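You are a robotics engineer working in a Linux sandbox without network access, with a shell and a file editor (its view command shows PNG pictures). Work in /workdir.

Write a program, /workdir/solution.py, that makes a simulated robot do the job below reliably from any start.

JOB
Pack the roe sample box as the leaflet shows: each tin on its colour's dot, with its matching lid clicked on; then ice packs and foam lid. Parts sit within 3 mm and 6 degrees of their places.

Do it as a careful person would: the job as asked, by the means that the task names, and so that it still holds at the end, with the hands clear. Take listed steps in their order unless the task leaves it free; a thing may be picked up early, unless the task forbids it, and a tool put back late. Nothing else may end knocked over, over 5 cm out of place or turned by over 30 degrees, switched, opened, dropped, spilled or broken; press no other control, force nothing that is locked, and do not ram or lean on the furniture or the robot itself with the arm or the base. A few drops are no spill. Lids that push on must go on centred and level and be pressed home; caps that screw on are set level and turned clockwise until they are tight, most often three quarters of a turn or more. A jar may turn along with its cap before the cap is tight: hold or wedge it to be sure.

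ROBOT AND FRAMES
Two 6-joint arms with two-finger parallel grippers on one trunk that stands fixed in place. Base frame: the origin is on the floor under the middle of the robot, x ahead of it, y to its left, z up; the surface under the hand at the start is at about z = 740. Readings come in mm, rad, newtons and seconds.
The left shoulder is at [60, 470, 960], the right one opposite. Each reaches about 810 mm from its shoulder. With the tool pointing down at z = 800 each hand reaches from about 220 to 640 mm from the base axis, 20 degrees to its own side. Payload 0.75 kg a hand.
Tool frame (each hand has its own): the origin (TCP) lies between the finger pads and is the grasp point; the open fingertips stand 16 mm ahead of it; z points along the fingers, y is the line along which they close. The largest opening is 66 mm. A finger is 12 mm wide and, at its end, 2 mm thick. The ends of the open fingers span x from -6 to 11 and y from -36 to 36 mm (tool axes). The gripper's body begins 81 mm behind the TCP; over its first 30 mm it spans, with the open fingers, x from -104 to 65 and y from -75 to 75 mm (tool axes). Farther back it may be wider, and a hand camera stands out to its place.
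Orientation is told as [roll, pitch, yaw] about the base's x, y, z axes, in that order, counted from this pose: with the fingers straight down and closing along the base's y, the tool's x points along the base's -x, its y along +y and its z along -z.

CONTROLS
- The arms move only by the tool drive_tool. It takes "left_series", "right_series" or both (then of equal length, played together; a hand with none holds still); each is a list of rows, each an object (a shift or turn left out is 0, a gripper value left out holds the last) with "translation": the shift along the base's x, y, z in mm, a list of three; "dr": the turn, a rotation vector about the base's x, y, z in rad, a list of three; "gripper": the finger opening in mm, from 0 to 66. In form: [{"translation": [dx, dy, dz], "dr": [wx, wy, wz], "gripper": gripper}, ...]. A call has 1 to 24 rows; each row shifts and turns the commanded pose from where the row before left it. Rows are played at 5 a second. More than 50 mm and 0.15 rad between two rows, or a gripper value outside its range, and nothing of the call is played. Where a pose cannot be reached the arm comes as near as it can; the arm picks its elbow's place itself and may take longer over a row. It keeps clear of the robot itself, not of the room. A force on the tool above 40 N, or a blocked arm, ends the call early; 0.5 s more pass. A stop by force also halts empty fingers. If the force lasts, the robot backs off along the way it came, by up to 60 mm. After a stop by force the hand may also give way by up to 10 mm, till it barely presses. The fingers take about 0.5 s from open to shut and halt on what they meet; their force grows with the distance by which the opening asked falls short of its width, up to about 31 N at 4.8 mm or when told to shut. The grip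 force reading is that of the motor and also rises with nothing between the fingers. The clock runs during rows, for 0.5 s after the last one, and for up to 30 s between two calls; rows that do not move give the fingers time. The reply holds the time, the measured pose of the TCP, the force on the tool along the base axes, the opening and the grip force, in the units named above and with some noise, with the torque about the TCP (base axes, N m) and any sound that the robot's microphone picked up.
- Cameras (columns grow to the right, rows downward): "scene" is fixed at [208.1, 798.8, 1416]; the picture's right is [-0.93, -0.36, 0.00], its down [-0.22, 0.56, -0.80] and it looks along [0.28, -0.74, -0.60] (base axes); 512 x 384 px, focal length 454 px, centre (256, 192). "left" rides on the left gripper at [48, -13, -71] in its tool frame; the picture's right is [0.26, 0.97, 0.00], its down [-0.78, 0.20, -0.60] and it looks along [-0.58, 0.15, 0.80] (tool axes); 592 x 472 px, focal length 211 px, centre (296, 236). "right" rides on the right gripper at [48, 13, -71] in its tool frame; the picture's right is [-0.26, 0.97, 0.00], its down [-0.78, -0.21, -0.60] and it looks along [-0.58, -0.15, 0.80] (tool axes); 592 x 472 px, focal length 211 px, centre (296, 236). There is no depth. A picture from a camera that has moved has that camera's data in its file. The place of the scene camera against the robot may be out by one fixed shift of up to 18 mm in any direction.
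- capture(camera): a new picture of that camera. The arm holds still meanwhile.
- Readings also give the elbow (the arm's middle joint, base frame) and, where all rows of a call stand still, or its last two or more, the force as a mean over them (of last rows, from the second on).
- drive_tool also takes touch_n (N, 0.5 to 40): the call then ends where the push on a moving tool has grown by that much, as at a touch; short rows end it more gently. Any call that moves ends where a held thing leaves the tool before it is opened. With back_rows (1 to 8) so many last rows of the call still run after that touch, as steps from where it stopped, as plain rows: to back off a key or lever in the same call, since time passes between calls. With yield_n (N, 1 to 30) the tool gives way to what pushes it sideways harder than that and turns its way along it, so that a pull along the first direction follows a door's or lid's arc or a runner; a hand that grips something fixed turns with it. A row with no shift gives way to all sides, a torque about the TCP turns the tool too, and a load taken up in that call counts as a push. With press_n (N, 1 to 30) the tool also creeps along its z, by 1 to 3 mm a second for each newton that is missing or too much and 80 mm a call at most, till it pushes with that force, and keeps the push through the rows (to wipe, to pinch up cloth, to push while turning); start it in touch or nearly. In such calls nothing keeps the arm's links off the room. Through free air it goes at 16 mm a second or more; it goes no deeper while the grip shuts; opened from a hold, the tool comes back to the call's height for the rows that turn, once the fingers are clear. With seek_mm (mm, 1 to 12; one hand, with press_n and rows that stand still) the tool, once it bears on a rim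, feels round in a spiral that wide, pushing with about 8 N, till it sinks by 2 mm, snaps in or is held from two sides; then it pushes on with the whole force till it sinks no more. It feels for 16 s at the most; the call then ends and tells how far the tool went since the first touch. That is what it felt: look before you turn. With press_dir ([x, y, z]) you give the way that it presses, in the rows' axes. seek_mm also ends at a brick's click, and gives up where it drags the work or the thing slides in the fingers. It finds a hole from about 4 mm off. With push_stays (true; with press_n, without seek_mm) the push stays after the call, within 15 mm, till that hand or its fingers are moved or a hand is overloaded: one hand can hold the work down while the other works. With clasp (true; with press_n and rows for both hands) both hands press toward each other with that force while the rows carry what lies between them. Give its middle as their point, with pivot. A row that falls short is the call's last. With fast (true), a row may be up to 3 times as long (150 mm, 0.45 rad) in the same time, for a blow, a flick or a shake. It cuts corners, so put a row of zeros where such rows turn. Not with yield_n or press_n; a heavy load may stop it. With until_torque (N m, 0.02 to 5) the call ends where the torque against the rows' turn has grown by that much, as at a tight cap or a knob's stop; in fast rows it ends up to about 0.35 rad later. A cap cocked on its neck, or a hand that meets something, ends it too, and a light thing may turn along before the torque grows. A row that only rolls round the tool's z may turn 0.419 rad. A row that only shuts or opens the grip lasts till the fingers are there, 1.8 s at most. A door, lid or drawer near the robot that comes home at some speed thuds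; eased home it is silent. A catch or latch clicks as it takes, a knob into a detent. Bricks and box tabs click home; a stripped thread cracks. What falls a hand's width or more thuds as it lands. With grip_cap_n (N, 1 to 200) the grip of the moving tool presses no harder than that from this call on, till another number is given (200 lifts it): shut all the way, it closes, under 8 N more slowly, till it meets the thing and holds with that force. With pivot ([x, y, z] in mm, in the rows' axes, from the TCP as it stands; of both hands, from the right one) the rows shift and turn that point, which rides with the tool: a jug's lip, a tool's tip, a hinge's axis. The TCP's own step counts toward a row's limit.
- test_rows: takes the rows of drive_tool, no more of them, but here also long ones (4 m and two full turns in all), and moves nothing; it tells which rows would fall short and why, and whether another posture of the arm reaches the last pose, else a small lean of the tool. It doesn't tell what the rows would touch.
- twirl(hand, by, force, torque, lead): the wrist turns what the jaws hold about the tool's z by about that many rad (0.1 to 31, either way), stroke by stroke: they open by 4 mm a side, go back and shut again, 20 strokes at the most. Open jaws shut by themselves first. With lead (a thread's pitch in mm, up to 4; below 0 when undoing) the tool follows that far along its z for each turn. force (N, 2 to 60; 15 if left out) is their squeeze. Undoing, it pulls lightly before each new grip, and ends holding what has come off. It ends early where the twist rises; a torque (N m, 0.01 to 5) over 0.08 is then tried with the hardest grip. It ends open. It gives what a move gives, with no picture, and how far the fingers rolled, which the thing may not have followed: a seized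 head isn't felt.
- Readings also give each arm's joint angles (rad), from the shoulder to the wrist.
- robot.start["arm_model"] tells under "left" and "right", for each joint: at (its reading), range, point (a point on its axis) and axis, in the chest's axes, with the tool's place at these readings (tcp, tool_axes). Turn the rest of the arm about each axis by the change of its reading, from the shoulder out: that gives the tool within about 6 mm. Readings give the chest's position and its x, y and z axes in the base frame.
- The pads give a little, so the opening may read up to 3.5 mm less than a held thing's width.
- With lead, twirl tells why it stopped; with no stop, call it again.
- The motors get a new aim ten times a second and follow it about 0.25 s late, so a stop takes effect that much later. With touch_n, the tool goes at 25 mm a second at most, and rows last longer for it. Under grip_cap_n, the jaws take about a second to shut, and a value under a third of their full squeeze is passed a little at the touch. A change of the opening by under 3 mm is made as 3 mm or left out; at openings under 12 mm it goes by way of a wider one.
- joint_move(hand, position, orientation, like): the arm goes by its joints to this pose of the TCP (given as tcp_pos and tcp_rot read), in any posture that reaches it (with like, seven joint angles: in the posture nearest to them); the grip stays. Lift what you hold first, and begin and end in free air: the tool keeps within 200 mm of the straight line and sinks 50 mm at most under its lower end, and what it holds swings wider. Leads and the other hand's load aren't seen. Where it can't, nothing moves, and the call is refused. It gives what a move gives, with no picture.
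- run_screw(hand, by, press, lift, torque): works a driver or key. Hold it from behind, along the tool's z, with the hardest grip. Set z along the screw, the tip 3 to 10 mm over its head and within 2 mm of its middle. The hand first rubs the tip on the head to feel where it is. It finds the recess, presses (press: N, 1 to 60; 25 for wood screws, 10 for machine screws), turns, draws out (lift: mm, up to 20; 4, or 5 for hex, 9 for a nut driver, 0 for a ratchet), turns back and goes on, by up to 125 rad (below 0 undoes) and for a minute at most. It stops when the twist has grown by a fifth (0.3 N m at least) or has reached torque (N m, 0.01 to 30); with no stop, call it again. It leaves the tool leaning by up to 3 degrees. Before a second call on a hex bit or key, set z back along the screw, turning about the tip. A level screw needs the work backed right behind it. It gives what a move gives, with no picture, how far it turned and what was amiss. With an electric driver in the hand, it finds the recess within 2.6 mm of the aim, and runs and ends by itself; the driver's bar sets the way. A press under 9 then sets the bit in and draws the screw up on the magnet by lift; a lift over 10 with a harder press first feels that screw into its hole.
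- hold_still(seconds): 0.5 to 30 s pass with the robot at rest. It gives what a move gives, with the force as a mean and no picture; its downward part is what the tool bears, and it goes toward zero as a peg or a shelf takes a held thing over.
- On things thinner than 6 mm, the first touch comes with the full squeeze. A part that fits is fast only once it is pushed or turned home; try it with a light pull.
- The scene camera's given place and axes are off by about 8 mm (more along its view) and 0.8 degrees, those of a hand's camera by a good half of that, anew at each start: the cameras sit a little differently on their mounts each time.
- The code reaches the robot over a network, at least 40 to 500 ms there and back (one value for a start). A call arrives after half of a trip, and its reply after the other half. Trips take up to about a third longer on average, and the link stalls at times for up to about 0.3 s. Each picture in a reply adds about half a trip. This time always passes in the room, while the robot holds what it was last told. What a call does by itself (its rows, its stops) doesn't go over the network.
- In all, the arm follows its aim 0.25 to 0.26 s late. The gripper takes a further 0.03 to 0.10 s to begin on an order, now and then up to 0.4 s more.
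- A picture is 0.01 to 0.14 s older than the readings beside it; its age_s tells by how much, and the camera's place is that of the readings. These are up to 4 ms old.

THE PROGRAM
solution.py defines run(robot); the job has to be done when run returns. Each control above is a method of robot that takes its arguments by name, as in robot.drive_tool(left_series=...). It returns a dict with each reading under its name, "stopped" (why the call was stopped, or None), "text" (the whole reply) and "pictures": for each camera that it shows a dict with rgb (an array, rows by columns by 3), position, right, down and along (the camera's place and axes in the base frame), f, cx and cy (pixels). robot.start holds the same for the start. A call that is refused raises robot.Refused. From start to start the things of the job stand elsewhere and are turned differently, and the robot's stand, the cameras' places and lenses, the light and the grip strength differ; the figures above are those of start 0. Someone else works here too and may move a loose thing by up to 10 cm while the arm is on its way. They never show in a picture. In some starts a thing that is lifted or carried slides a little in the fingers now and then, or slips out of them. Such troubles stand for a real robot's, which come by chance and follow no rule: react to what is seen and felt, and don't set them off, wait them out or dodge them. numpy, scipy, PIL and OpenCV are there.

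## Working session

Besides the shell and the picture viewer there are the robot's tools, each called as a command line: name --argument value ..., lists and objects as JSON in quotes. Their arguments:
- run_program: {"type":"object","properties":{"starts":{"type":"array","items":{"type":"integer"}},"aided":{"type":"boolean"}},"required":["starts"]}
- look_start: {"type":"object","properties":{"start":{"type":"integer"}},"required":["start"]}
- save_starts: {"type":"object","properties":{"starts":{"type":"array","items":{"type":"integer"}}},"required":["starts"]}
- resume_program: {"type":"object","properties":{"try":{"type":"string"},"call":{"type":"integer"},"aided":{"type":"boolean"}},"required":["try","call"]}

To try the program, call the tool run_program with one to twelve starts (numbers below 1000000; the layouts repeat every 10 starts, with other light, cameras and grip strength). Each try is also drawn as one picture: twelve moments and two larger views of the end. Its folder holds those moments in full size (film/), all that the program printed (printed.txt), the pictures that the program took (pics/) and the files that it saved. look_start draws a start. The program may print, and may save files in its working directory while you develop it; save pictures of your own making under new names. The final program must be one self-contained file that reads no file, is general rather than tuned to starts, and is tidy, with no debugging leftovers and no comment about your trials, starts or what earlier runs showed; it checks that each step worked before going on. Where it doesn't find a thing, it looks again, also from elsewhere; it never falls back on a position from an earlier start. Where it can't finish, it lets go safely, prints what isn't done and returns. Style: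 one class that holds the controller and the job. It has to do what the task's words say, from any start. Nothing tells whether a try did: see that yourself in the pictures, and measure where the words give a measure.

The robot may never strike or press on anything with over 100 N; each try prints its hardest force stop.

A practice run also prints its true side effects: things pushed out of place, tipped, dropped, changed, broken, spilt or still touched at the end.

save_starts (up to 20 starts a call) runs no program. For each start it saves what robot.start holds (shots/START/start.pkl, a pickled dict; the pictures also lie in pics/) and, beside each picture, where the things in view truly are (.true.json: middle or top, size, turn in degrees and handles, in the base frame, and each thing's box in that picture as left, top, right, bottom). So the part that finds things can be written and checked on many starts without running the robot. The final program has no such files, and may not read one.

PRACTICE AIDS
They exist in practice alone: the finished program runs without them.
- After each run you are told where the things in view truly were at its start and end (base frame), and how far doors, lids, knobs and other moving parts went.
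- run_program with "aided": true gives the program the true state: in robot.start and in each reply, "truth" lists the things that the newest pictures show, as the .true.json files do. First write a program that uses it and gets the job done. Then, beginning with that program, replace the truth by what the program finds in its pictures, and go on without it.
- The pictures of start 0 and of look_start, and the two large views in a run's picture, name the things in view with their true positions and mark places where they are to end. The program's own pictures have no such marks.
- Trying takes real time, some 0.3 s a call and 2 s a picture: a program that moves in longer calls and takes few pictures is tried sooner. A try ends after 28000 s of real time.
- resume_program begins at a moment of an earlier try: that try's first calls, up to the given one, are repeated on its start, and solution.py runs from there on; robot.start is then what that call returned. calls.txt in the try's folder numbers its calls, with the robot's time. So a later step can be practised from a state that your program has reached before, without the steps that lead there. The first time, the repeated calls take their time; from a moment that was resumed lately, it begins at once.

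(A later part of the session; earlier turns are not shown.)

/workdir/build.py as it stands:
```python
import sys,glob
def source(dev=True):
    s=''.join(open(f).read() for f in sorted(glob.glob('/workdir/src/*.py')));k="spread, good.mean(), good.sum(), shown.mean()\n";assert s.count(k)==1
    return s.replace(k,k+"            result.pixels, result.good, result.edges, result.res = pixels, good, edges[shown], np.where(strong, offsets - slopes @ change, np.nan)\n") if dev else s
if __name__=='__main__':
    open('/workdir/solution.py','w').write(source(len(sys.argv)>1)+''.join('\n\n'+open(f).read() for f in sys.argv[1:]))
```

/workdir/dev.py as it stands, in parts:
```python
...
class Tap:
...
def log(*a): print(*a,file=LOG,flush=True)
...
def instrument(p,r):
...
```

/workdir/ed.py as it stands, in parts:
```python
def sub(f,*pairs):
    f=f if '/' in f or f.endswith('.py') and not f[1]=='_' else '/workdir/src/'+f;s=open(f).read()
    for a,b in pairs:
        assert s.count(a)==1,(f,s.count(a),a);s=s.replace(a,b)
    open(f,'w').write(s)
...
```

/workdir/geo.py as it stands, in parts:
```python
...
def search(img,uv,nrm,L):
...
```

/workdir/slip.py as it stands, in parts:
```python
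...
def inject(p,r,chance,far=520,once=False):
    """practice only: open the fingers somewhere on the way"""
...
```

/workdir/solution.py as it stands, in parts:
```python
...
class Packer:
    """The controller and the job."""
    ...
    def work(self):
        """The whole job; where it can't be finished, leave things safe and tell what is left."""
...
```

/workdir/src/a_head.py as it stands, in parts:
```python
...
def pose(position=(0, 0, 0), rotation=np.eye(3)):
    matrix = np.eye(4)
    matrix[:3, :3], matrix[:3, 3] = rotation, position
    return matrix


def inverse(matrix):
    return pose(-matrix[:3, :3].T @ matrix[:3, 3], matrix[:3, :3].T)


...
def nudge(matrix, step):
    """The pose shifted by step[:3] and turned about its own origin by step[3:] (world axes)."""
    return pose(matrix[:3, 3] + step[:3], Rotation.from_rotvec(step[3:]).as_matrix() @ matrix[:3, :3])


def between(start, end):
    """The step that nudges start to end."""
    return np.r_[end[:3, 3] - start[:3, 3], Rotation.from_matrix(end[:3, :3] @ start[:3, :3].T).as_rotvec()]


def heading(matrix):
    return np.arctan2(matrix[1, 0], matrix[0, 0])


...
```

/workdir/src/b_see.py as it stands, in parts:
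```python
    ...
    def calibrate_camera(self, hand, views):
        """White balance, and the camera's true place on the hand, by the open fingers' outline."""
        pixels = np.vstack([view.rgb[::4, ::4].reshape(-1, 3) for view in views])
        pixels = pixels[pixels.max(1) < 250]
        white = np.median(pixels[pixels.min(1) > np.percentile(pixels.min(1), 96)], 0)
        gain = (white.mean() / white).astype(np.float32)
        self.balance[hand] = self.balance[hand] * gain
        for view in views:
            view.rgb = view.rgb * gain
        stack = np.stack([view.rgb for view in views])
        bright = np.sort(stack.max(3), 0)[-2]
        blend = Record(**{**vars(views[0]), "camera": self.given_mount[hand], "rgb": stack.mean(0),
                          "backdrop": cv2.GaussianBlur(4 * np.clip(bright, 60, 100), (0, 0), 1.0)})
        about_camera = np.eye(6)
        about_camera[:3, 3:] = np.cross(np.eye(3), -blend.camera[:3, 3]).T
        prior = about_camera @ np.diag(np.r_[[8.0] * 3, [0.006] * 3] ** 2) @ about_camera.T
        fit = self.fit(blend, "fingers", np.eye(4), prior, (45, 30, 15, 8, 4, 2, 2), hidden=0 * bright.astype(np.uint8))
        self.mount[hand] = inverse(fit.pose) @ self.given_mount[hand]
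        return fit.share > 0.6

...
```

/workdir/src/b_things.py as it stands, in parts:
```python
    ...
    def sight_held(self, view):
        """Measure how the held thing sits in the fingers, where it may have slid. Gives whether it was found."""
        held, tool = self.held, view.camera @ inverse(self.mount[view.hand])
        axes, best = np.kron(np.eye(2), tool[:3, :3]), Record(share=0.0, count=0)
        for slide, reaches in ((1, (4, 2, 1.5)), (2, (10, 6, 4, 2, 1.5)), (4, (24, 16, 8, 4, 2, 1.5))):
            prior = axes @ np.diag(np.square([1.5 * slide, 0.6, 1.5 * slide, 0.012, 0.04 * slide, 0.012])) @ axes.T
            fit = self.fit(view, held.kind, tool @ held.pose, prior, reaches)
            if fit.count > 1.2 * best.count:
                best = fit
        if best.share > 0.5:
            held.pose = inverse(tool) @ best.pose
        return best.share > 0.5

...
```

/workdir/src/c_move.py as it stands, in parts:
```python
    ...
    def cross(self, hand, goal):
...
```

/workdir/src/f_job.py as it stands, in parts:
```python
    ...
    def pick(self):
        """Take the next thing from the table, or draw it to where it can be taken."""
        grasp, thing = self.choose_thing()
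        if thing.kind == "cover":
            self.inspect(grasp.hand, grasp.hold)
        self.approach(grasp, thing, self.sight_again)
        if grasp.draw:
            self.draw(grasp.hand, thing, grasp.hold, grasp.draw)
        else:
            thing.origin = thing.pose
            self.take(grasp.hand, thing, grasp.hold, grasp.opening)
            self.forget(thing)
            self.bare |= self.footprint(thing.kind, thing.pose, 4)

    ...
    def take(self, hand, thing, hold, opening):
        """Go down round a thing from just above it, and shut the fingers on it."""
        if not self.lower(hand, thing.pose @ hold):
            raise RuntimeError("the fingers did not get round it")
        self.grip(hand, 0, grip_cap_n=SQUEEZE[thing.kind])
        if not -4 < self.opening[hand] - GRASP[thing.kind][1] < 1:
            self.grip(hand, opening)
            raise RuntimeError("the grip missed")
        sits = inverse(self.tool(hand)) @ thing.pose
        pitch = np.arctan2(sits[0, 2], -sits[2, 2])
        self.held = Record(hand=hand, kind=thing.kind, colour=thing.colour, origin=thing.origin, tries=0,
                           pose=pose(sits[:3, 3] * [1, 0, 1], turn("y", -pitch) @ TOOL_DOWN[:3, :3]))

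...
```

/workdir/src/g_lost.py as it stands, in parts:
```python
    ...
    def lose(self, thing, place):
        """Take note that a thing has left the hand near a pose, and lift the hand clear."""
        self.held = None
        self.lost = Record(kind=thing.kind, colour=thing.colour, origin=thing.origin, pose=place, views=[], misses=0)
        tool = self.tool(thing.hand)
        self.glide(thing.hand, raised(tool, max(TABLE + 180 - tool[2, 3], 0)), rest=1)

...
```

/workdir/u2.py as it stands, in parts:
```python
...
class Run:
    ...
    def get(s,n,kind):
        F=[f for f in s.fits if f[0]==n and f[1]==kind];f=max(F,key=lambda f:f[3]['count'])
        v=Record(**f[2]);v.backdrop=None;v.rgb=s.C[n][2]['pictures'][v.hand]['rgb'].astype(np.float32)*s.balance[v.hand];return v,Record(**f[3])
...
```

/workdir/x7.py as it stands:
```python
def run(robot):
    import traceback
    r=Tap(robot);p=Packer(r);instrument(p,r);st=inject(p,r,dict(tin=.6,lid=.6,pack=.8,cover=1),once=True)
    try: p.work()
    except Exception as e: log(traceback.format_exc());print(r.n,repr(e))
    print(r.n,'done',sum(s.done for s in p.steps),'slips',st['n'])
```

```bash
cd /workdir && export OMP_NUM_THREADS=1 && cat > /tmp/e.py <<'E'
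from ed import *
sub('a_head.py',
('''def heading(matrix):''','''def play_about(place, pivot, sizes):
    """The covariance of a nudge to a pose that may shift along its own axes, and turn about them at a pivot."""
    effect = np.kron(np.eye(2), place[:3, :3])
    effect[:3, 3:] = np.cross(place[:3, :3].T, place[:3, 3] - pivot).T
    return effect * np.square(sizes) @ effect.T


def heading(matrix):'''))
sub('b_see.py',
('''        about_camera = np.eye(6)
        about_camera[:3, 3:] = np.cross(np.eye(3), -blend.camera[:3, 3]).T
        prior = about_camera @ np.diag(np.r_[[8.0] * 3, [0.006] * 3] ** 2) @ about_camera.T
''','''        prior = play_about(np.eye(4), blend.camera[:3, 3], [8.0] * 3 + [0.006] * 3)
'''))
sub('b_things.py',
('''        """Measure how the held thing sits in the fingers, where it may have slid. Gives whether it was found."""
        held, tool = self.held, view.camera @ inverse(self.mount[view.hand])
        axes, best = np.kron(np.eye(2), tool[:3, :3]), Record(share=0.0, count=0)
''','''        """Measure how the held thing sits in the fingers, where it may have slid. Gives whether it was found.

        The foam lid's outline hardly tells of a shift along its length, and its weight doesn't pull that way.
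        """
        held, tool = self.held, view.camera @ inverse(self.mount[view.hand])
        along, best = 0.2 if held.kind == "cover" else 1.5, Record(share=0.0, count=0)
'''),
('''            prior = axes @ np.diag(np.square([1.5 * slide, 0.6, 1.5 * slide, 0.012, 0.04 * slide, 0.012])) @ axes.T
''','''            prior = play_about(tool @ held.pose, tool[:3, 3], [along * slide, 0.6, 1.5 * slide, 0.012, 0.04 * slide, 0.012])
'''))
sub('f_job.py',
('''            thing.origin = thing.pose
''','''            thing.origin, thing.tries = thing.pose, 0
'''),
('origin=thing.origin, tries=0,','origin=thing.origin, tries=thing.tries,'))
sub('g_lost.py',('pose=place, views=[], misses=0)','pose=place, views=[], misses=0, tries=0)'))
E
PYTHONPATH=/workdir python3 /tmp/e.py; cat > u9.py <<'E'
from u2 import *
import re
def one(d):
    R=Run(d);p=R.p;L=open(glob.glob('/workdir/runs/%s*'%d)[0]+'/log.txt').read().split('\n');out='';kind=None;res={}
    for l in L:
        m=re.search(r'^(\d+) insert (\w+) \[',l)
        if m: kind=m[2];first=True
        m=re.search(r'^(\d+) +align .* inhand \[(.*?)\]',l)
        if m:
            n=int(m[1]);v,o=R.get(n,kind);tool=v.camera@inverse(p.mount[v.hand])
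            if first:
                g=nudge(o.pose,np.zeros(6));g=pose(o.pose[:3,3]-o.step[:3],Rotation.from_rotvec(-o.step[3:]).as_matrix()@o.pose[:3,:3])
                p.held=Record(hand=v.hand,kind=kind,pose=inverse(tool)@g);h0=p.held.pose;first=False;res.setdefault(kind,[]).append([])
            p.sight_held(v);old=inverse(tool)@o.pose
            res[kind][-1].append(np.r_[(inverse(h0)@p.held.pose)[[0,2],3],(inverse(h0)@old)[[0,2],3],np.degrees(between(old,p.held.pose)[4])])
    for k in ('tin','lid','pack'): a=np.vstack(sum(res[k],[]));out+=' %s maxdiff %s'%(k,abs(np.c_[a[:,:2]-a[:,2:4],a[:,4]]).max(0).round(1))
    if 'cover' in res: out+=' cover %s'%res['cover'][0][-1].round(1)
    return d+out
from multiprocessing import Pool
for s in Pool(2).imap(one,sys.argv[1:]): print(s,flush=True)
E
python3 u9.py 021_start2{0,1,2,3,5,6,7,8,9}
```

```text
021_start20 tin maxdiff [3.1 0.5 0.3] lid maxdiff [0.3 0.1 0.1] pack maxdiff [0.1 0.2 0.3] cover [ 0.7 -0.2  2.  -0.3 -0.1]
021_start21 tin maxdiff [2.4 0.8 0.7] lid maxdiff [0.1 0.  0. ] pack maxdiff [0.  0.1 0.3] cover [ 0.5 -1.1  3.4 -1.2 -0.4]
021_start22 tin maxdiff [0.6 0.3 1.6] lid maxdiff [0.9 0.3 0.2] pack maxdiff [0.5 0.3 0.2] cover [-0.  -1.9 -0.  -1.9  0. ]
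021_start23 tin maxdiff [2.5 0.5 0.5] lid maxdiff [0.4 0.2 0.8] pack maxdiff [0.8 1.3 1.2] cover [ 0.1 -1.  -0.  -1.   0. ]
021_start25 tin maxdiff [1.6 0.8 1.1] lid maxdiff [1.8 0.2 0.1] pack maxdiff [0.2 1.  1.8] cover [ 0.7 -0.4  6.1 -0.7 -0.5]
021_start26 tin maxdiff [3.2 0.4 0.9] lid maxdiff [0.1 0.1 0.1] pack maxdiff [1.4 1.3 1.1] cover [ 0.8 -0.3  5.7 -0.5 -0.4]
021_start27 tin maxdiff [2.6 0.6 1.7] lid maxdiff [0.1 0.  0. ] pack maxdiff [0.7 0.2 0.5] cover [ 0.1 -1.6  0.  -1.7  0. ]
021_start28 tin maxdiff [0.9 0.5 2.2] lid maxdiff [0.1 0.  0.1] pack maxdiff [0.1 0.1 0.1] cover [ 0.1 -1.5  0.  -1.5  0. ]
021_start29 tin maxdiff [0.8 0.3 0.2] lid maxdiff [0.1 0.  0.1] pack maxdiff [4.2 1.8 2.8] cover [ 0.8 -1.   0.9  0.4 -0.5]
```

```bash
cd /workdir && export OMP_NUM_THREADS=1 && sed -i 's|p.sight_held(v);old=inverse(tool)@o.pose|p.sight_held(v);old=pose([float(x) for x in m[2].split()],p.held.pose[:3,:3])|' u9.py && python3 u9.py 021_start2{0,1,2,3,5,6,7,8,9}
```

```text
021_start20 tin maxdiff [3.3 0.5 0. ] lid maxdiff [0.1 0.1 0. ] pack maxdiff [0.1 0.2 0. ] cover [ 0.7 -0.2  2.1 -0.2  0. ]
021_start21 tin maxdiff [0.7 0.1 0. ] lid maxdiff [0.1 0.1 0. ] pack maxdiff [0.1 0.1 0. ] cover [ 0.5 -1.1  3.  -1.1  0. ]
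021_start22 tin maxdiff [0.6 0.2 0. ] lid maxdiff [0.1 0.1 0. ] pack maxdiff [0.9 0.6 0. ] cover [-0.  -1.9 -0.  -1.9  0. ]
021_start23 tin maxdiff [0.9 0.2 0. ] lid maxdiff [0.1 0.1 0. ] pack maxdiff [0.8 1.3 0. ] cover [ 0.1 -1.   0.  -1.   0. ]
021_start25 tin maxdiff [1.3 0.4 0. ] lid maxdiff [0.1 0.1 0. ] pack maxdiff [0.1 0.7 0. ] cover [ 0.7 -0.4  2.1 -0.5  0. ]
021_start26 tin maxdiff [3.2 0.4 0. ] lid maxdiff [0.1 0.1 0. ] pack maxdiff [1.4 1.3 0. ] cover [ 0.8 -0.3  1.2 -0.3  0. ]
021_start27 tin maxdiff [0.3 0.1 0. ] lid maxdiff [0.1 0.1 0. ] pack maxdiff [0.4 0.2 0. ] cover [ 0.1 -1.6  0.1 -1.6  0. ]
021_start28 tin maxdiff [1.2 0.6 0. ] lid maxdiff [0.1 0.1 0. ] pack maxdiff [0.1 0.1 0. ] cover [ 0.1 -1.5 -0.  -1.6  0. ]
021_start29 tin maxdiff [1.3 0.5 0. ] lid maxdiff [0.1 0.1 0. ] pack maxdiff [0.1 0.2 0. ] cover [ 0.8 -1.   4.1 -0.9  0. ]
```

```bash
cd /workdir && export OMP_NUM_THREADS=1 && sed -i 's|^    for k in (.tin.,.lid.,.pack.): a=|    for q in res["tin"]:\n        q=np.array(q)\n        if abs(q[:,0]-q[:,2]).max()>1.2: out+="\\n"+str(q[:,:4].round(1).T)\n&|' u9.py && python3 u9.py 021_start2{0,6}; grep -n -A22 "15[0-9] insert tin\|16[0-9] insert tin" runs/021_start20/log.txt | cut -c1-200 | head -30
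```

```text
021_start20
[[-2.1 -2.3 -2.9 -3. ]
 [ 0.2  0.3  0.4  0.4]
 [ 0.9  0.7  0.4 -3. ]
 [-0.2 -0.2 -0.2  0.3]]
[[-2.7 -2.8 -2.7 -3. ]
 [ 0.3  0.3  0.3  0.4]
 [ 0.1  0.3  0.2  0.1]
 [-0.1 -0.1 -0.2 -0.1]] tin maxdiff [3.3 0.5 0. ] lid maxdiff [0.1 0.1 0. ] pack maxdiff [0.1 0.2 0. ] cover [ 0.7 -0.2  2.1 -0.2  0. ]
021_start26
[[2.2 2.3 2.1 1.5]
 [1.  1.  1.  1.1]
 [4.6 4.8 4.6 4.7]
 [0.7 0.7 0.7 0.7]] tin maxdiff [3.2 0.4 0. ] lid maxdiff [0.1 0.1 0. ] pack maxdiff [1.4 1.3 0. ] cover [ 0.8 -0.3  1.2 -0.3  0. ]
53:151 insert tin [70. 35.] right
54-155   align True box 0.92/220 cont 0.00/0 held 0.91/91 rel(rad,tan,z) [ 9.1 13.1 60.4] lean 0.5 yaw 44.6 inhand [12.6 -0.1 30.4] 
55-157   align True box 0.86/197 cont 0.00/0 held 0.89/89 rel(rad,tan,z) [ 7.6  9.9 41.4] lean 0.3 yaw 44.8 inhand [12.7  0.  30.2] 
56-158   sink [-1.3 -1.9 -4.3  0.1  0.2 -0.1] F[4. 5. 1.] op44.5  
57-159   sink [-0.8 -0.6  1.4  0.   0.1 -0.1] F[-9. -9.  4.] op44.5  
58-160   sink [ 1.2  0.8  1.8  0.2  0.  -0.1] F[-3. -2.  3.] op44.5  
59-161   align True box 0.80/152 cont 0.00/0 held 0.90/90 rel(rad,tan,z) [ 4.   3.  24.9] lean 0.3 yaw 44.9 inhand [12.9  0.  30. ] 
60-162   sink [ 1.3  2.3  1.8  0.6 -0.3  0.1] F[0. 2. 3.] op44.5  
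61-163   sink [-1.8 -0.3 -3.   0.3 -0.2  0.2] F[3. 5. 3.] op44.6  
62-164   sink [ 0.1 -1.3 -0.2  0.3 -0.2 -0.1] F[-6. -4.  4.] op44.5  
63-165   align True box 0.83/134 cont 0.00/0 held 0.93/93 rel(rad,tan,z) [-1.4  1.7 13. ] lean 0.6 yaw 44.8 inhand [15.   0.1 27.3] 
64-166   sink [-2.5  0.5 -0.3 -0.   0.8  0.2] F[-11.  -9.   4.] op44.5  
65-167   sink [ 1.1 -0.3  1.2 -0.   0.7 -0. ] F[-10. -10.   6.] op44.5  
66-167   insert True
67-170   sight_seated box 0.91/134 top 0.91/71 [ 1.   0.8 -0.2  0.8 -0.  -0. ] 
68-170 pick 
69-170   choose_thing tin black [515. 230.] left cost 8.6 tilt 45
70-174   learn tin 0.82/99/1.00 sur 0.7 step [-0.8 -4.7 -0.7  0.2 -0.1 -0.3]
71-176   learn tin 0.81/96/1.00 sur 0.5 step [ 0.3 -0.   0.   0.1 -0.2 -0.2]
72-178   learn tin 0.80/95/1.00 sur 0.6 step [-0.  -0.3  0.4 -0.  -0.2 -0.2]
73-181   lower True [-1.  -0.2  0.6 -0.1 -0.8  0.4] F[ 4. -2.  5.] op65.5  
74-182   pick held [15.9  0.  31.1] op 44.4
75-182 insert tin [ 0. 35.] left
```

```bash
cd /workdir && export OMP_NUM_THREADS=1 && cat > /tmp/e.py <<'E'
from ed import *
sub('b_things.py',
('''        along, best = 0.2 if held.kind == "cover" else 1.5, Record(share=0.0, count=0)
''','''        guess, best = tool @ held.pose, Record(share=0.0, count=0)
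        along, pivot = (0.2, tool) if held.kind == "cover" else (1.5, guess)
'''),
('''            prior = play_about(tool @ held.pose, tool[:3, 3], [along * slide, 0.6, 1.5 * slide, 0.012, 0.04 * slide, 0.012])
            fit = self.fit(view, held.kind, tool @ held.pose, prior, reaches)
''','''            prior = play_about(guess, pivot[:3, 3], [along * slide, 0.6, 1.5 * slide, 0.012, 0.04 * slide, 0.012])
            fit = self.fit(view, held.kind, guess, prior, reaches)
'''))
E
PYTHONPATH=/workdir python3 /tmp/e.py; python3 u9.py 021_start2{0,1,6,9}; python3 build.py dev.py slip.py x7.py; python3 -c "import ast;ast.parse(open('solution.py').read())"
```

```text
021_start20
[[-2.1 -2.3 -3.  -3. ]
 [ 0.3  0.3  0.4  0.4]
 [ 0.9  0.7  0.4 -3. ]
 [-0.2 -0.2 -0.2  0.3]]
[[-2.6 -2.8 -2.7 -3. ]
 [ 0.2  0.3  0.3  0.3]
 [ 0.1  0.3  0.2  0.1]
 [-0.1 -0.1 -0.2 -0.1]] tin maxdiff [3.4 0.5 0. ] lid maxdiff [0.1 0.1 0. ] pack maxdiff [0.1 0.  0. ] cover [ 0.7 -0.2  2.1 -0.2  0. ]
021_start21
[[ 0.5  0.7  0.7 -1. ]
 [ 0.3  0.2  0.2  0.8]
 [ 0.5  0.7  0.7  0.8]
 [ 0.3  0.3  0.2  0.1]] tin maxdiff [1.8 0.8 0. ] lid maxdiff [0.1 0.1 0. ] pack maxdiff [0.1 0.1 0. ] cover [ 0.5 -1.1  3.  -1.1  0. ]
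021_start26
[[2.1 2.4 2.2 1.5]
 [1.  1.  1.  1.1]
 [4.6 4.8 4.6 4.7]
 [0.7 0.7 0.7 0.7]] tin maxdiff [3.2 0.4 0. ] lid maxdiff [0.1 0.1 0. ] pack maxdiff [0.5 0.4 0. ] cover [ 0.8 -0.3  1.2 -0.3  0. ]
021_start29 tin maxdiff [0.1 0.1 0. ] lid maxdiff [0.1 0.1 0. ] pack maxdiff [0.1 0.1 0. ] cover [ 0.8 -1.   4.1 -0.9  0. ]
```

```bash
cd /workdir && export OMP_NUM_THREADS=1 && cat > /tmp/e.py <<'E'
from ed import *
sub('b_things.py',
('''        along, pivot = (0.2, tool) if held.kind == "cover" else (1.5, guess)
''','''        along = 0.2 if held.kind == "cover" else 1.5
'''),
('pivot[:3, 3], [along','tool[:3, 3], [along'))
E
PYTHONPATH=/workdir python3 /tmp/e.py; cat > x7.py <<'E'
def run(robot):
    import traceback
    r=Tap(robot);p=Packer(r);instrument(p,r);st=inject(p,r,dict(tin=.25,lid=.6,pack=.5,cover=1),once=True)
    sv=p.survey;cnt=[0]
    def survey(s):
        cnt[0]+=1
        if cnt[0]>4: raise LookupError('too many surveys')
        return sv(s)
    p.survey=survey
    try: p.work()
    except Exception as e: log(traceback.format_exc());print(r.n,repr(e))
    print(r.n,'done',sum(s.done for s in p.steps),'slips',st['n'])
E
python3 build.py dev.py slip.py x7.py; python3 -c "import ast;ast.parse(open('solution.py').read())"; cat sm.py
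```

```text
import sys,re,glob,collections
for d in sorted(sum((glob.glob('/workdir/runs/%s*'%a) for a in sys.argv[1:]),[])):
    L=open(d+'/log.txt').read().split('\n');out=[];cur=None
    for l in L:
        w=l.split()
        if len(w)<2: continue
        if w[1]=='choose_thing': out.append('|%s %s%s%s%s'%(w[0],w[2][0].upper(),w[3][0] if w[3]!='None' else '',[x for x in w if x in('left','right')][0][0],w[-1]))
        elif w[1]=='recover': out.append('!'+'-'.join(l.split("'")[1].split()[-2:]))
        elif w[1]=='set_down' and 'RAISED' not in l: out.append('sd')
        elif w[1]=='play': out.append('seek' if 'sank' in l or 'felt' in l or 'feel' in l else '' if 'heard: snap' in l and 'stopped' not in l else 'PLAY('+l.split('op',1)[1][5:70].strip()+')')
        elif w[1]=='draw': out.append('DRAW')
        elif w[1]=='survey': out.append('SURVEY')
        elif '   press False' in l: out.append('noclick')
        elif 'Error' in l and 'RAISED' not in l: out.append(l[:80])
    print(d[-11:],' '.join(x for x in out if x)[:int(1500)])
```

run_program --starts '[46,47,48,49,50,51]' --aided true

```text
start 46: the program ran to its end; ended at 1563 s after 998 calls; force stops 1, the hardest at 40 N; side effects: none; picture: runs/024_start46/film.png
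truly, at the start (base frame, mm): orange roe tin middle [352.0, 313.0, 757.0], turned 54.0 degrees; orange roe tin middle [463.0, 479.0, 757.0], turned -164.0 degrees; black roe tin middle [505.0, 383.0, 757.0], turned -14.0 degrees; black roe tin middle [645.0, 216.0, 757.0], turned -13.0 degrees; yellow roe tin middle [617.0, 328.0, 757.0], turned 94.0 degrees; yellow roe tin middle [551.0, 197.0, 757.0], turned -143.0 degrees; small ice pack middle [376.0, -35.0, 760.0], turned 170.0 degrees; small ice pack middle [378.0, -162.0, 760.0], turned -107.0 degrees; foam box lid middle [536.0, -350.0, 762.0], turned 5.0 degrees; orange tin lid middle [397.0, 49.0, 746.0], turned 47.0 degrees; orange tin lid middle [388.0, 156.0, 746.0], turned 31.0 degrees; black tin lid middle [591.0, 417.0, 746.0], turned -34.0 degrees; black tin lid middle [481.0, 294.0, 746.0], turned 150.0 degrees; yellow tin lid middle [344.0, 466.0, 746.0], turned 43.0 degrees; yellow tin lid middle [746.0, 256.0, 746.0], turned -66.0 degrees; foam sample box middle [545.0, -50.0, 771.0], turned -90.0 degrees
truly, at the end (base frame, mm): orange roe tin middle [577.0, 22.0, 771.0], turned -36.0 degrees; orange roe tin middle [508.0, 22.0, 771.0], turned -167.0 degrees; black roe tin middle [578.0, -48.0, 771.0], turned -133.0 degrees; black roe tin middle [508.0, -48.0, 771.0], turned -47.0 degrees; yellow roe tin middle [578.0, -118.0, 771.0], turned 4.0 degrees; small ice pack middle [542.0, 73.0, 774.0], turned -180.0 degrees; foam box lid middle [543.0, -49.0, 817.0], turned 90.0 degrees; orange tin lid middle [508.0, 22.0, 784.0], turned 61.0 degrees; orange tin lid middle [577.0, 22.0, 784.0], turned 120.0 degrees; black tin lid middle [508.0, -48.0, 784.0], turned -96.0 degrees; black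 tin lid middle [578.0, -48.0, 784.0], turned 54.0 degrees; yellow tin lid middle [578.0, -118.0, 785.0], turned 108.0 degrees
998 done 15 slips 6

start 47: the program ran to its end; ended at 1481 s after 916 calls; force stops 0; side effects: none; picture: runs/024_start47/film.png
truly, at the start (base frame, mm): orange roe tin middle [537.0, 337.0, 757.0], turned -99.0 degrees; orange roe tin middle [578.0, 252.0, 757.0], turned 177.0 degrees; black roe tin middle [504.0, 166.0, 757.0], turned -141.0 degrees; black roe tin middle [678.0, 144.0, 757.0], turned -114.0 degrees; yellow roe tin middle [638.0, 328.0, 757.0], turned -164.0 degrees; yellow roe tin middle [424.0, 469.0, 757.0], turned -125.0 degrees; small ice pack middle [319.0, 120.0, 760.0], turned 176.0 degrees; small ice pack middle [320.0, -67.0, 760.0], turned 79.0 degrees; foam box lid middle [449.0, -442.0, 762.0], turned 123.0 degrees; orange tin lid middle [375.0, 260.0, 746.0], turned 103.0 degrees; orange tin lid middle [425.0, 181.0, 746.0], turned -9.0 degrees; black tin lid middle [457.0, 339.0, 746.0], turned -83.0 degrees; black tin lid middle [287.0, 196.0, 746.0], turned -51.0 degrees; yellow tin lid middle [303.0, 374.0, 746.0], turned -180.0 degrees; yellow tin lid middle [575.0, 423.0, 746.0], turned 135.0 degrees; foam sample box middle [495.0, -50.0, 771.0], turned -90.0 degrees
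truly, at the end (base frame, mm): orange roe tin middle [529.0, 21.0, 771.0], turned -99.0 degrees; black roe tin middle [529.0, -49.0, 771.0], turned -111.0 degrees; black roe tin middle [459.0, -49.0, 771.0], turned -177.0 degrees; small ice pack middle [494.0, 74.0, 774.0], turned -180.0 degrees; foam box lid middle [495.0, -48.0, 817.0], turned -90.0 degrees; orange tin lid middle [530.0, 21.0, 785.0], turned 28.0 degrees; orange tin lid middle [459.0, 22.0, 784.0], turned 4.0 degrees; black tin lid middle [459.0, -49.0, 784.0], turned -9.0 degrees; black tin lid middle [529.0, -49.0, 784.0], turned -82.0 degrees; yellow tin lid middle [529.0, -119.0, 784.0], turned -23.0 degrees
916 done 15 slips 5

start 48: the program ran to its end; ended at 1714 s after 1056 calls; force stops 0; side effects: none; picture: runs/024_start48/film.png
truly, at the start (base frame, mm): orange roe tin middle [649.0, 222.0, 757.0], turned 165.0 degrees; orange roe tin middle [421.0, 380.0, 757.0], turned -79.0 degrees; black roe tin middle [771.0, 311.0, 757.0], turned 139.0 degrees; black roe tin middle [516.0, 198.0, 757.0], turned -163.0 degrees; yellow roe tin middle [676.0, 299.0, 757.0], turned 73.0 degrees; yellow roe tin middle [373.0, 301.0, 757.0], turned -89.0 degrees; small ice pack middle [274.0, -95.0, 760.0], turned 88.0 degrees; small ice pack middle [367.0, -79.0, 760.0], turned 93.0 degrees; foam box lid middle [526.0, -467.0, 762.0], turned -84.0 degrees; orange tin lid middle [343.0, 142.0, 746.0], turned 123.0 degrees; orange tin lid middle [511.0, 116.0, 746.0], turned -59.0 degrees; black tin lid middle [295.0, 397.0, 746.0], turned 80.0 degrees; black tin lid middle [291.0, 31.0, 746.0], turned 47.0 degrees; yellow tin lid middle [294.0, 226.0, 746.0],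 turned -83.0 degrees; yellow tin lid middle [560.0, 276.0, 746.0], turned 179.0 degrees; foam sample box middle [495.0, -100.0, 771.0], turned -90.0 degrees
truly, at the end (base frame, mm): orange roe tin middle [532.0, -30.0, 771.0], turned 136.0 degrees; black roe tin middle [462.0, -99.0, 771.0], turned -24.0 degrees; black roe tin middle [532.0, -100.0, 771.0], turned 120.0 degrees; yellow roe tin middle [463.0, -169.0, 771.0], turned -93.0 degrees; yellow roe tin middle [531.0, -169.0, 771.0], turned 151.0 degrees; small ice pack middle [274.0, -95.0, 760.0], turned 88.0 degrees; small ice pack middle [361.0, -91.0, 760.0], turned 96.0 degrees; foam box lid middle [526.0, -467.0, 762.0], turned -84.0 degrees; orange tin lid middle [532.0, -30.0, 784.0], turned 108.0 degrees; orange tin lid middle [461.0, -28.0, 784.0], turned -6.0 degrees; black tin lid middle [460.0, 22.0, 784.0], turned 55.0 degrees; black tin lid middle [463.0, -99.0, 785.0], turned 2.0 degrees; yellow tin lid middle [463.0, -169.0, 784.0], turned 102.0 degrees; yellow tin lid middle [532.0, -169.0, 785.0], turned 106.0 degrees
Not packed: black tin lid, ice pack, ice pack, foam lid (it fell where it can't be taken)
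1056 done 11 slips 7

start 49: the program ran to its end; ended at 817 s after 517 calls; force stops 0; side effects: none; picture: runs/024_start49/film.png
truly, at the start (base frame, mm): orange roe tin middle [435.0, 111.0, 757.0], turned -158.0 degrees; orange roe tin middle [637.0, 232.0, 757.0], turned -116.0 degrees; black roe tin middle [699.0, 350.0, 757.0], turned -59.0 degrees; black roe tin middle [603.0, 97.0, 757.0], turned 178.0 degrees; yellow roe tin middle [423.0, 319.0, 757.0], turned 157.0 degrees; yellow roe tin middle [675.0, 75.0, 757.0], turned -161.0 degrees; small ice pack middle [361.0, -97.0, 760.0], turned -166.0 degrees; small ice pack middle [365.0, -285.0, 760.0], turned -159.0 degrees; foam box lid middle [527.0, -529.0, 762.0], turned 162.0 degrees; orange tin lid middle [354.0, 3.0, 746.0], turned -60.0 degrees; orange tin lid middle [361.0, 200.0, 746.0], turned 10.0 degrees; black tin lid middle [457.0, 230.0, 746.0], turned -132.0 degrees; black tin lid middle [341.0, 84.0, 746.0], turned -5.0 degrees; yellow tin lid middle [339.0, 347.0, 746.0], turned -58.0 degrees; yellow tin lid middle [521.0, 85.0, 746.0], turned 0.0 degrees; foam sample box middle [545.0, -150.0, 771.0], turned -90.0 degrees
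truly, at the end (base frame, mm): orange roe tin middle [580.0, -79.0, 771.0], turned 172.0 degrees; orange roe tin middle [510.0, -78.0, 771.0], turned 170.0 degrees; black roe tin middle [580.0, -150.0, 771.0], turned -98.0 degrees; black roe tin middle [509.0, -149.0, 771.0], turned 163.0 degrees; yellow roe tin middle [580.0, -220.0, 771.0], turned 126.0 degrees; yellow roe tin middle [675.0, 75.0, 757.0], turned -161.0 degrees; small ice pack middle [361.0, -97.0, 760.0], turned -166.0 degrees; small ice pack middle [365.0, -285.0, 760.0], turned -159.0 degrees; foam box lid middle [527.0, -529.0, 762.0], turned 162.0 degrees; orange tin lid middle [354.0, 3.0, 746.0], turned -60.0 degrees; black tin lid middle [457.0, 230.0, 746.0], turned -132.0 degrees; black tin lid middle [341.0, 84.0, 746.0], turned -5.0 degrees; yellow tin lid middle [339.0, 347.0, 746.0], turned -58.0 degrees; yellow tin lid middle [521.0, 85.0, 746.0], turned 0.0 degrees; foam sample box middle [545.0, -149.0, 771.0], turned -90.0 degrees
Not packed: yellow tin, orange tin lid, orange tin lid, black tin lid, black tin lid, yellow tin lid, yellow tin lid, ice pack, ice pack, foam lid (none was found within reach)
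517 done 5 slips 3

start 50: the program ran to its end; ended at 1159 s after 656 calls; force stops 0; side effects: none; picture: runs/024_start50/film.png
truly, at the start (base frame, mm): orange roe tin middle [610.0, 222.0, 757.0], turned -104.0 degrees; orange roe tin middle [347.0, -46.0, 757.0], turned 19.0 degrees; black roe tin middle [518.0, 229.0, 757.0], turned 9.0 degrees; black roe tin middle [571.0, 125.0, 757.0], turned -61.0 degrees; yellow roe tin middle [627.0, 322.0, 757.0], turned 77.0 degrees; yellow roe tin middle [294.0, 214.0, 757.0], turned -66.0 degrees; small ice pack middle [431.0, 148.0, 760.0], turned -162.0 degrees; small ice pack middle [316.0, -174.0, 760.0], turned -153.0 degrees; foam box lid middle [526.0, -493.0, 762.0], turned -19.0 degrees; orange tin lid middle [480.0, 311.0, 746.0], turned 82.0 degrees; orange tin lid middle [640.0, 421.0, 746.0], turned 80.0 degrees; black tin lid middle [383.0, 262.0, 746.0], turned 75.0 degrees; black tin lid middle [265.0, -90.0, 746.0], turned -14.0 degrees; yellow tin lid middle [307.0, 79.0, 746.0], turned 115.0 degrees; yellow tin lid middle [400.0, 353.0, 746.0], turned -64.0 degrees; foam sample box middle [495.0, -100.0, 771.0], turned -90.0 degrees
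truly, at the end (base frame, mm): orange roe tin middle [531.0, -33.0, 771.0], turned -148.0 degrees; orange roe tin middle [513.0, 445.0, 763.0], turned -3.0 degrees; black roe tin middle [461.0, -101.0, 771.0], turned -82.0 degrees; black roe tin middle [530.0, -103.0, 771.0], turned -72.0 degrees; yellow roe tin middle [461.0, -172.0, 771.0], turned 6.0 degrees; yellow roe tin middle [531.0, -173.0, 771.0], turned 172.0 degrees; small ice pack middle [431.0, 148.0, 760.0], turned -162.0 degrees; small ice pack middle [316.0, -174.0, 760.0], turned -153.0 degrees; foam box lid middle [526.0, -493.0, 762.0], turned -19.0 degrees; orange tin lid middle [640.0, 421.0, 746.0], turned 80.0 degrees; black tin lid middle [383.0, 262.0, 746.0], turned 75.0 degrees; black tin lid middle [265.0, -90.0, 746.0], turned -14.0 degrees; yellow tin lid middle [307.0, 79.0, 746.0], turned 115.0 degrees; yellow tin lid middle [400.0, 353.0, 746.0], turned -64.0 degrees
Not packed: orange tin, orange tin lid, orange tin lid, black tin lid, black tin lid, yellow tin lid, yellow tin lid, ice pack, ice pack, foam lid (too many surveys)
656 done 5 slips 3

start 51: the program ran to its end; ended at 311 s after 157 calls; force stops 0; side effects: none; picture: runs/024_start51/film.png
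truly, at the start (base frame, mm): orange roe tin middle [572.0, 336.0, 757.0], turned 36.0 degrees; orange roe tin middle [504.0, 60.0, 757.0], turned 20.0 degrees; black roe tin middle [404.0, 102.0, 757.0], turned 63.0 degrees; black roe tin middle [649.0, 134.0, 757.0], turned 110.0 degrees; yellow roe tin middle [462.0, 242.0, 757.0], turned 40.0 degrees; yellow roe tin middle [296.0, -46.0, 757.0], turned -145.0 degrees; small ice pack middle [323.0, -147.0, 760.0], turned -169.0 degrees; small ice pack middle [317.0, -228.0, 760.0], turned -26.0 degrees; foam box lid middle [447.0, -585.0, 762.0], turned 19.0 degrees; orange tin lid middle [274.0, 302.0, 746.0], turned 173.0 degrees; orange tin lid middle [727.0, 253.0, 746.0], turned -35.0 degrees; black tin lid middle [312.0, 210.0, 746.0], turned 11.0 degrees; black tin lid middle [301.0, 88.0, 746.0], turned -60.0 degrees; yellow tin lid middle [477.0, 371.0, 746.0], turned 169.0 degrees; yellow tin lid middle [546.0, 170.0, 746.0], turned 146.0 degrees; foam sample box middle [495.0, -150.0, 771.0], turned -90.0 degrees
truly, at the end (base frame, mm): orange roe tin middle [572.0, 336.0, 757.0], turned 36.0 degrees; orange roe tin middle [504.0, 60.0, 757.0], turned 20.0 degrees; black roe tin middle [490.0, -27.0, 786.0], turned 24.0 degrees; black roe tin middle [649.0, 134.0, 757.0], turned 110.0 degrees; yellow roe tin middle [462.0, 242.0, 757.0], turned 40.0 degrees; yellow roe tin middle [461.0, -219.0, 771.0], turned -176.0 degrees; small ice pack middle [323.0, -147.0, 760.0], turned -169.0 degrees; small ice pack middle [317.0, -228.0, 760.0], turned -26.0 degrees; foam box lid middle [447.0, -585.0, 762.0], turned 19.0 degrees; orange tin lid middle [274.0, 302.0, 746.0], turned 173.0 degrees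; orange tin lid middle [727.0, 253.0, 746.0], turned -35.0 degrees; black tin lid middle [312.0, 210.0, 746.0], turned 11.0 degrees; yellow tin lid middle [477.0, 371.0, 746.0], turned 169.0 degrees; yellow tin lid middle [546.0, 170.0, 746.0], turned 146.0 degrees; foam sample box middle [495.0, -149.0, 771.0], turned -90.0 degrees
Not packed: orange tin, orange tin, black tin, black tin, yellow tin, orange tin lid, orange tin lid, black tin lid, black tin lid, yellow tin lid, yellow tin lid, ice pack, ice pack, foam lid (it fell where it can't be taken)
157 done 1 slips 2
```

```bash
cd /workdir; for s in 46 47 48 49 50 51; do echo == $s; grep -E "INJECT|spot_lost merit|turn_over|recover|survey \(|RAISED Look|approach .*hold (9|1[0-9])[0-9] " runs/024_start$s/log.txt | grep -v "slipped out" | sed 's/RuntimeError//; s/  */ /g' | cut -c1-150; done
```

```text
== 46
0 survey (0.0,)
280 INJECT tin black lift/row 3
286 spot_lost merit 118 at [639. 219. 769.] inbox [-267. 95. 29.] lean 17 true ([644.0, 217.0, 757.0], 0)
286 recover ('it was not found where it fell')
290 spot_lost merit 196 at [639. 219. 769.] inbox [-267. 95. 29.] lean 18 true ([644.0, 217.0, 757.0], 0)
295 recover ('it was not where it had been seen')
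299 spot_lost merit 0 at [650. 215. 739.] inbox [-262. 106. -1.] lean 5 true ([644.0, 217.0, 757.0], 0)
299 recover ('it was not found where it fell')
305 spot_lost merit 224 at [648. 217. 750.] inbox [-264. 104. 10.] lean 1 true ([644.0, 217.0, 757.0], 0)
478 INJECT lid black lift/row 16
484 spot_lost merit 270 at [561. 112. 808.] inbox [-160. 18. 68.] lean 1 true ([562.0, 111.0, 808.0], 0)
594 INJECT lid yellow lift/row 15
604 spot_lost merit 263 at [521. 200. 747.] inbox [-248. -21. 7.] lean 178 true ([522.0, 199.0, 746.0], 180)
604 approach left hold 135 op 66 cost 105.3
610 recover ('something is in the way')
619 spot_lost merit 447 at [523. 200. 746.] inbox [-248. -20. 6.] lean 177 true ([522.0, 199.0, 746.0], 180)
619 approach left hold 135 op 66 cost 104.9
623 recover ('something is in the way')
632 spot_lost merit 497 at [523. 200. 746.] inbox [-248. -20. 6.] lean 176 true ([522.0, 199.0, 746.0], 180)
632 approach left hold 135 op 66 cost 106.5
636 recover ('something is in the way')
645 spot_lost merit 478 at [523. 200. 746.] inbox [-248. -20. 6.] lean 178 true ([522.0, 199.0, 746.0], 180)
645 approach left hold 135 op 66 cost 104.7
649 recover ('something is in the way')
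658 spot_lost merit 468 at [523. 200. 746.] inbox [-248. -20. 6.] lean 177 true ([522.0, 199.0, 746.0], 180)
658 approach left hold 135 op 66 cost 106.0
662 recover ('something is in the way')
671 spot_lost merit 472 at [523. 199. 746.] inbox [-247. -20. 6.] lean 176 true ([522.0, 199.0, 746.0], 180)
671 approach left hold 135 op 66 cost 107.0
675 recover ('something is in the way')
684 spot_lost merit 476 at [523. 200. 746.] inbox [-248. -20. 6.] lean 177 true ([522.0, 199.0, 746.0], 180)
684 approach left hold 135 op 66 cost 105.6
688 recover ('something is in the way')
697 spot_lost merit 504 at [523. 200. 747.] inbox [-248. -20. 7.] lean 178 true ([522.0, 199.0, 746.0], 180)
697 approach left hold 135 op 66 cost 105.8
701 recover ('something is in the way')
710 spot_lost merit 462 at [523. 200. 747.] inbox [-248. -20. 7.] lean 177 true ([522.0, 199.0, 746.0], 180)
710 approach left hold 135 op 66 cost 105.6
718 recover ('something is in the way')
727 spot_lost merit 434 at [523. 199. 745.] inbox [-247. -20. 5.] lean 176 true ([522.0, 199.0, 746.0], 180)
727 approach left hold 135 op 66 cost 107.7
739 turn_over 
754 spot_lost merit 370 at [504. 346. 746.] inbox [-394. -39. 6.] lean 1 true ([505.0, 346.0, 746.0], 0)
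827 INJECT pack None lift/row 12
837 spot_lost merit 210 at [ 479. -150. 816.] inbox [102. -64. 76.] lean 13 true ([480.0, -152.0, 820.0], 10)
882 INJECT pack None lift/row 7
892 spot_lost merit 177 at [393. -17. 756.] inbox [ -32. -149. 16.] lean 1 true ([394.0, -16.0, 760.0], 180)
944 INJECT cover None lift/row 12
954 spot_lost merit 0 at [ 565. -291. 777.] inbox [244. 24. 37.] lean 11 true ([567.0, -287.0, 801.0], 17)
954 recover ('it was not found where it fell')
958 spot_lost merit 163 at [ 580. -276. 814.] inbox [228. 38. 74.] lean 20 true ([567.0, -287.0, 801.0], 17)
961 recover ('it was not where it had been seen')
965 spot_lost merit 340 at [ 566. -286. 801.] inbox [239. 25. 61.] lean 17 true ([567.0, -287.0, 801.0], 17)
== 47
0 survey (0.0,)
208 INJECT tin yellow lift/row 17
218 spot_lost merit 41 at [537. 29. 802.] inbox [-86. 37. 62.] lean 167 true ([651.0, 387.0, 763.0], 90)
218 recover ('it was not found where it fell')
222 spot_lost merit 441 at [662. 377. 763.] inbox [-436. 155. 23.] lean 91 true ([651.0, 387.0, 763.0], 90)
222 approach left hold 90 op 66 cost 56.1
232 turn_over 
246 spot_lost merit 262 at [524. 521. 767.] inbox [-577. 14. 27.] lean 1 true ([511.0, 528.0, 757.0], 0)
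281 recover ('it was not where it had been seen')
417 INJECT lid orange lift/row 3
427 spot_lost merit 542 at [382. 254. 745.] inbox [-309. -124. 5.] lean 1 true ([374.0, 261.0, 746.0], 0)
457 recover ('it did not go in')
459 recover ('it does not show in the fingers')
463 recover ('it does not show in the fingers')
621 INJECT lid yellow lift/row 3
631 spot_lost merit 497 at [287. 42. 746.] inbox [ -96. -215. 6.] lean 1 true ([282.0, 46.0, 746.0], 0)
683 INJECT lid yellow lift/row 3
693 spot_lost merit 550 at [320. 374. 746.] inbox [-429. -187. 6.] lean 1 true ([309.0, 379.0, 746.0], 0)
837 INJECT cover None lift/row 17
847 spot_lost merit 98 at [ 534. -275. 792.] inbox [218. 37. 52.] lean 9 true ([524.0, -281.0, 804.0], 17)
847 recover ('it was not found where it fell')
855 spot_lost merit 445 at [ 525. -289. 803.] inbox [231. 29. 63.] lean 17 true ([524.0, -281.0, 804.0], 17)
897 recover ('it did not sit well')
== 48
0 survey (0.0,)
116 recover ('it was not where it had been seen')
178 INJECT tin black lift/row 9
188 spot_lost merit 178 at [344. 57. 762.] inbox [-155. -157. 22.] lean 91 true ([339.0, 55.0, 763.0], 90)
188 approach left hold 90 op 66 cost 49.1
199 turn_over 
213 spot_lost merit 297 at [508. 481. 754.] inbox [-578. 9. 14.] lean 2 true ([506.0, 476.0, 757.0], 0)
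382 INJECT tin black lift/row 3
388 spot_lost merit 89 at [762. 319. 769.] inbox [-414. 263. 29.] lean 31 true ([764.0, 313.0, 757.0], 0)
388 recover ('it was not found where it fell')
392 spot_lost merit 194 at [762. 319. 769.] inbox [-414. 263. 29.] lean 32 true ([764.0, 313.0, 757.0], 0)
397 recover ('it was not where it had been seen')
401 spot_lost merit 102 at [756. 321. 773.] inbox [-416. 257. 33.] lean 21 true ([764.0, 313.0, 757.0], 0)
406 recover ('it was not where it had been seen')
410 spot_lost merit 95 at [763. 319. 770.] inbox [-415. 264. 30.] lean 39 true ([764.0, 313.0, 757.0], 0)
415 recover ('it was not where it had been seen')
419 spot_lost merit 104 at [764. 320. 759.] inbox [-415. 265. 19.] lean 16 true ([764.0, 313.0, 757.0], 0)
424 recover ('it was not where it had been seen')
428 spot_lost merit 119 at [764. 320. 759.] inbox [-415. 266. 19.] lean 17 true ([764.0, 313.0, 757.0], 0)
433 recover ('it was not where it had been seen')
437 spot_lost merit 80 at [761. 320. 774.] inbox [-415. 262. 34.] lean 30 true ([764.0, 313.0, 757.0], 0)
437 recover ('it was not found where it fell')
441 spot_lost merit 136 at [759. 320. 768.] inbox [-415. 261. 28.] lean 19 true ([764.0, 313.0, 757.0], 0)
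446 recover ('it was not where it had been seen')
450 spot_lost merit 67 at [766. 319. 765.] inbox [-414. 267. 25.] lean 33 true ([764.0, 313.0, 757.0], 0)
455 recover ('it was not where it had been seen')
459 spot_lost merit 88 at [762. 319. 762.] inbox [-415. 264. 22.] lean 17 true ([764.0, 313.0, 757.0], 0)
464 recover ('it was not where it had been seen')
468 spot_lost merit 60 at [766. 319. 765.] inbox [-415. 268. 25.] lean 34 true ([764.0, 313.0, 757.0], 0)
471 recover ('it was not where it had been seen')
475 spot_lost merit 0 at [768. 319. 757.] inbox [-415. 269. 17.] lean 0 true ([764.0, 313.0, 757.0], 0)
475 recover ('it was not found where it fell')
475 survey (1.0,)
604 INJECT lid black lift/row 3
615 spot_lost merit 506 at [287. 4. 746.] inbox [-101. -215. 6.] lean 2 true ([282.0, 1.0, 746.0], 0)
700 INJECT lid orange lift/row 7
710 spot_lost merit 395 at [517. 112. 745.] inbox [-209. 16. 5.] lean 1 true ([513.0, 107.0, 746.0], 0)
782 INJECT lid yellow lift/row 10
792 spot_lost merit 158 at [402. -41. 768.] inbox [ -56. -100. 28.] lean 90 true ([396.0, -44.0, 766.0], 90)
797 recover ('it was not where it had been seen')
806 spot_lost merit 260 at [402. -41. 767.] inbox [ -56. -100. 27.] lean 89 true ([396.0, -44.0, 766.0], 90)
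806 approach right hold 110 op 66 cost 79.9
816 turn_over 
831 spot_lost merit 368 at [353. 117. 746.] inbox [-214. -149. 6.] lean 3 true ([348.0, 114.0, 746.0], 0)
904 INJECT lid yellow lift/row 11
914 spot_lost merit 94 at [534. -32. 792.] inbox [-65. 33. 52.] lean 173 true ([530.0, -171.0, 785.0], 0)
914 recover ('it was not found where it fell')
918 spot_lost merit 190 at [391. -56. 765.] inbox [ -41. -111. 25.] lean 106 true ([386.0, -60.0, 767.0], 106)
918 approach left hold 90 op 66 cost 75.1
930 turn_over 
945 spot_lost merit 517 at [505. 366. 745.] inbox [-462. 6. 5.] lean 2 true ([502.0, 362.0, 746.0], 0)
1040 INJECT lid black lift/row 10
1050 spot_lost merit 132 at [466. 27. 782.] inbox [-122. -35. 42.] lean 152 true ([460.0, 22.0, 784.0], 151)
1050 recover ('it was not found where it fell')
1055 spot_lost merit 210 at [466. 25. 783.] inbox [-121. -35. 43.] lean 155 true ([460.0, 22.0, 784.0], 151)
== 49
0 survey (0.0,)
133 recover ('it was not where it had been seen')
145 INJECT tin yellow lift/row 3
155 spot_lost merit 200 at [411. 54. 761.] inbox [-204. -135. 21.] lean 3 true ([410.0, 54.0, 757.0], 0)
159 recover ('it was not where it had been seen')
201 INJECT tin orange lift/row 3
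209 spot_lost merit 298 at [635. 234. 756.] inbox [-384. 90. 16.] lean 1 true ([635.0, 233.0, 757.0], 0)
294 INJECT tin black lift/row 10
300 spot_lost merit 61 at [655. 58. 778.] inbox [-207. 107. 38.] lean 42 true ([603.0, 97.0, 757.0], 0)
300 recover ('it was not found where it fell')
305 spot_lost merit 158 at [487. -9. 820.] inbox [-140. -62. 80.] lean 2 true ([486.0, -9.0, 819.0], 0)
387 survey (1.0,)
452 survey (-1.0,)
516 pick RAISED LookupError('none was found within reach')
== 50
0 survey (0.0,)
91 INJECT tin orange lift/row 8
101 spot_lost merit 141 at [298. -24. 764.] inbox [ -77. -192. 24.] lean 176 true ([301.0, -21.0, 757.0], 180)
101 recover ('it was not found where it fell')
109 spot_lost merit 203 at [294. -23. 768.] inbox [ -79. -196. 28.] lean 176 true ([301.0, -21.0, 757.0], 180)
109 approach left hold 135 op 66 cost 106.4
115 recover ('something is in the way')
125 spot_lost merit 288 at [297. -21. 763.] inbox [ -80. -193. 23.] lean 178 true ([301.0, -21.0, 757.0], 180)
125 approach left hold 135 op 66 cost 106.6
138 turn_over 
153 spot_lost merit 47 at [627. 416. 761.] inbox [-518. 137. 21.] lean 33 true ([513.0, 445.0, 763.0], 90)
153 recover ('it was not found where it fell')
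161 spot_lost merit 37 at [403. 355. 774.] inbox [-457. -87. 34.] lean 26 true ([513.0, 445.0, 763.0], 90)
161 recover ('it was not found where it fell')
169 spot_lost merit -28 at [511. 438. 760.] inbox [-539. 22. 20.] lean 86 true ([513.0, 445.0, 763.0], 90)
169 recover ('it was not found where it fell')
314 recover ('it was not where it had been seen')
327 INJECT tin black lift/row 3
337 spot_lost merit 150 at [ 325. -107. 761.] inbox [ 5. -167. 21.] lean 2 true ([329.0, -105.0, 757.0], 0)
380 INJECT tin black lift/row 7
390 spot_lost merit 254 at [552. 112. 750.] inbox [-216. 61. 10.] lean 2 true ([554.0, 114.0, 757.0], 0)
439 survey (1.0,)
516 recover ('it was not where it had been seen')
516 survey (1.0,)
579 survey (-1.0,)
655 recover ('it was not where it had been seen')
655 pick RAISED LookupError('too many surveys')
== 51
0 survey (0.0,)
91 INJECT tin yellow lift/row 3
101 spot_lost merit 242 at [295. -48. 760.] inbox [-103. -200. 20.] lean 2 true ([294.0, -47.0, 757.0], 0)
142 INJECT tin black lift/row 11
152 spot_lost merit 80 at [491. -35. 795.] inbox [-115. -4. 55.] lean 38 true ([490.0, -27.0, 786.0], 64)
152 recover ('it was not found where it fell')
156 spot_lost merit 102 at [490. -27. 786.] inbox [-124. -5. 46.] lean 87 true ([490.0, -27.0, 786.0], 64)
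```

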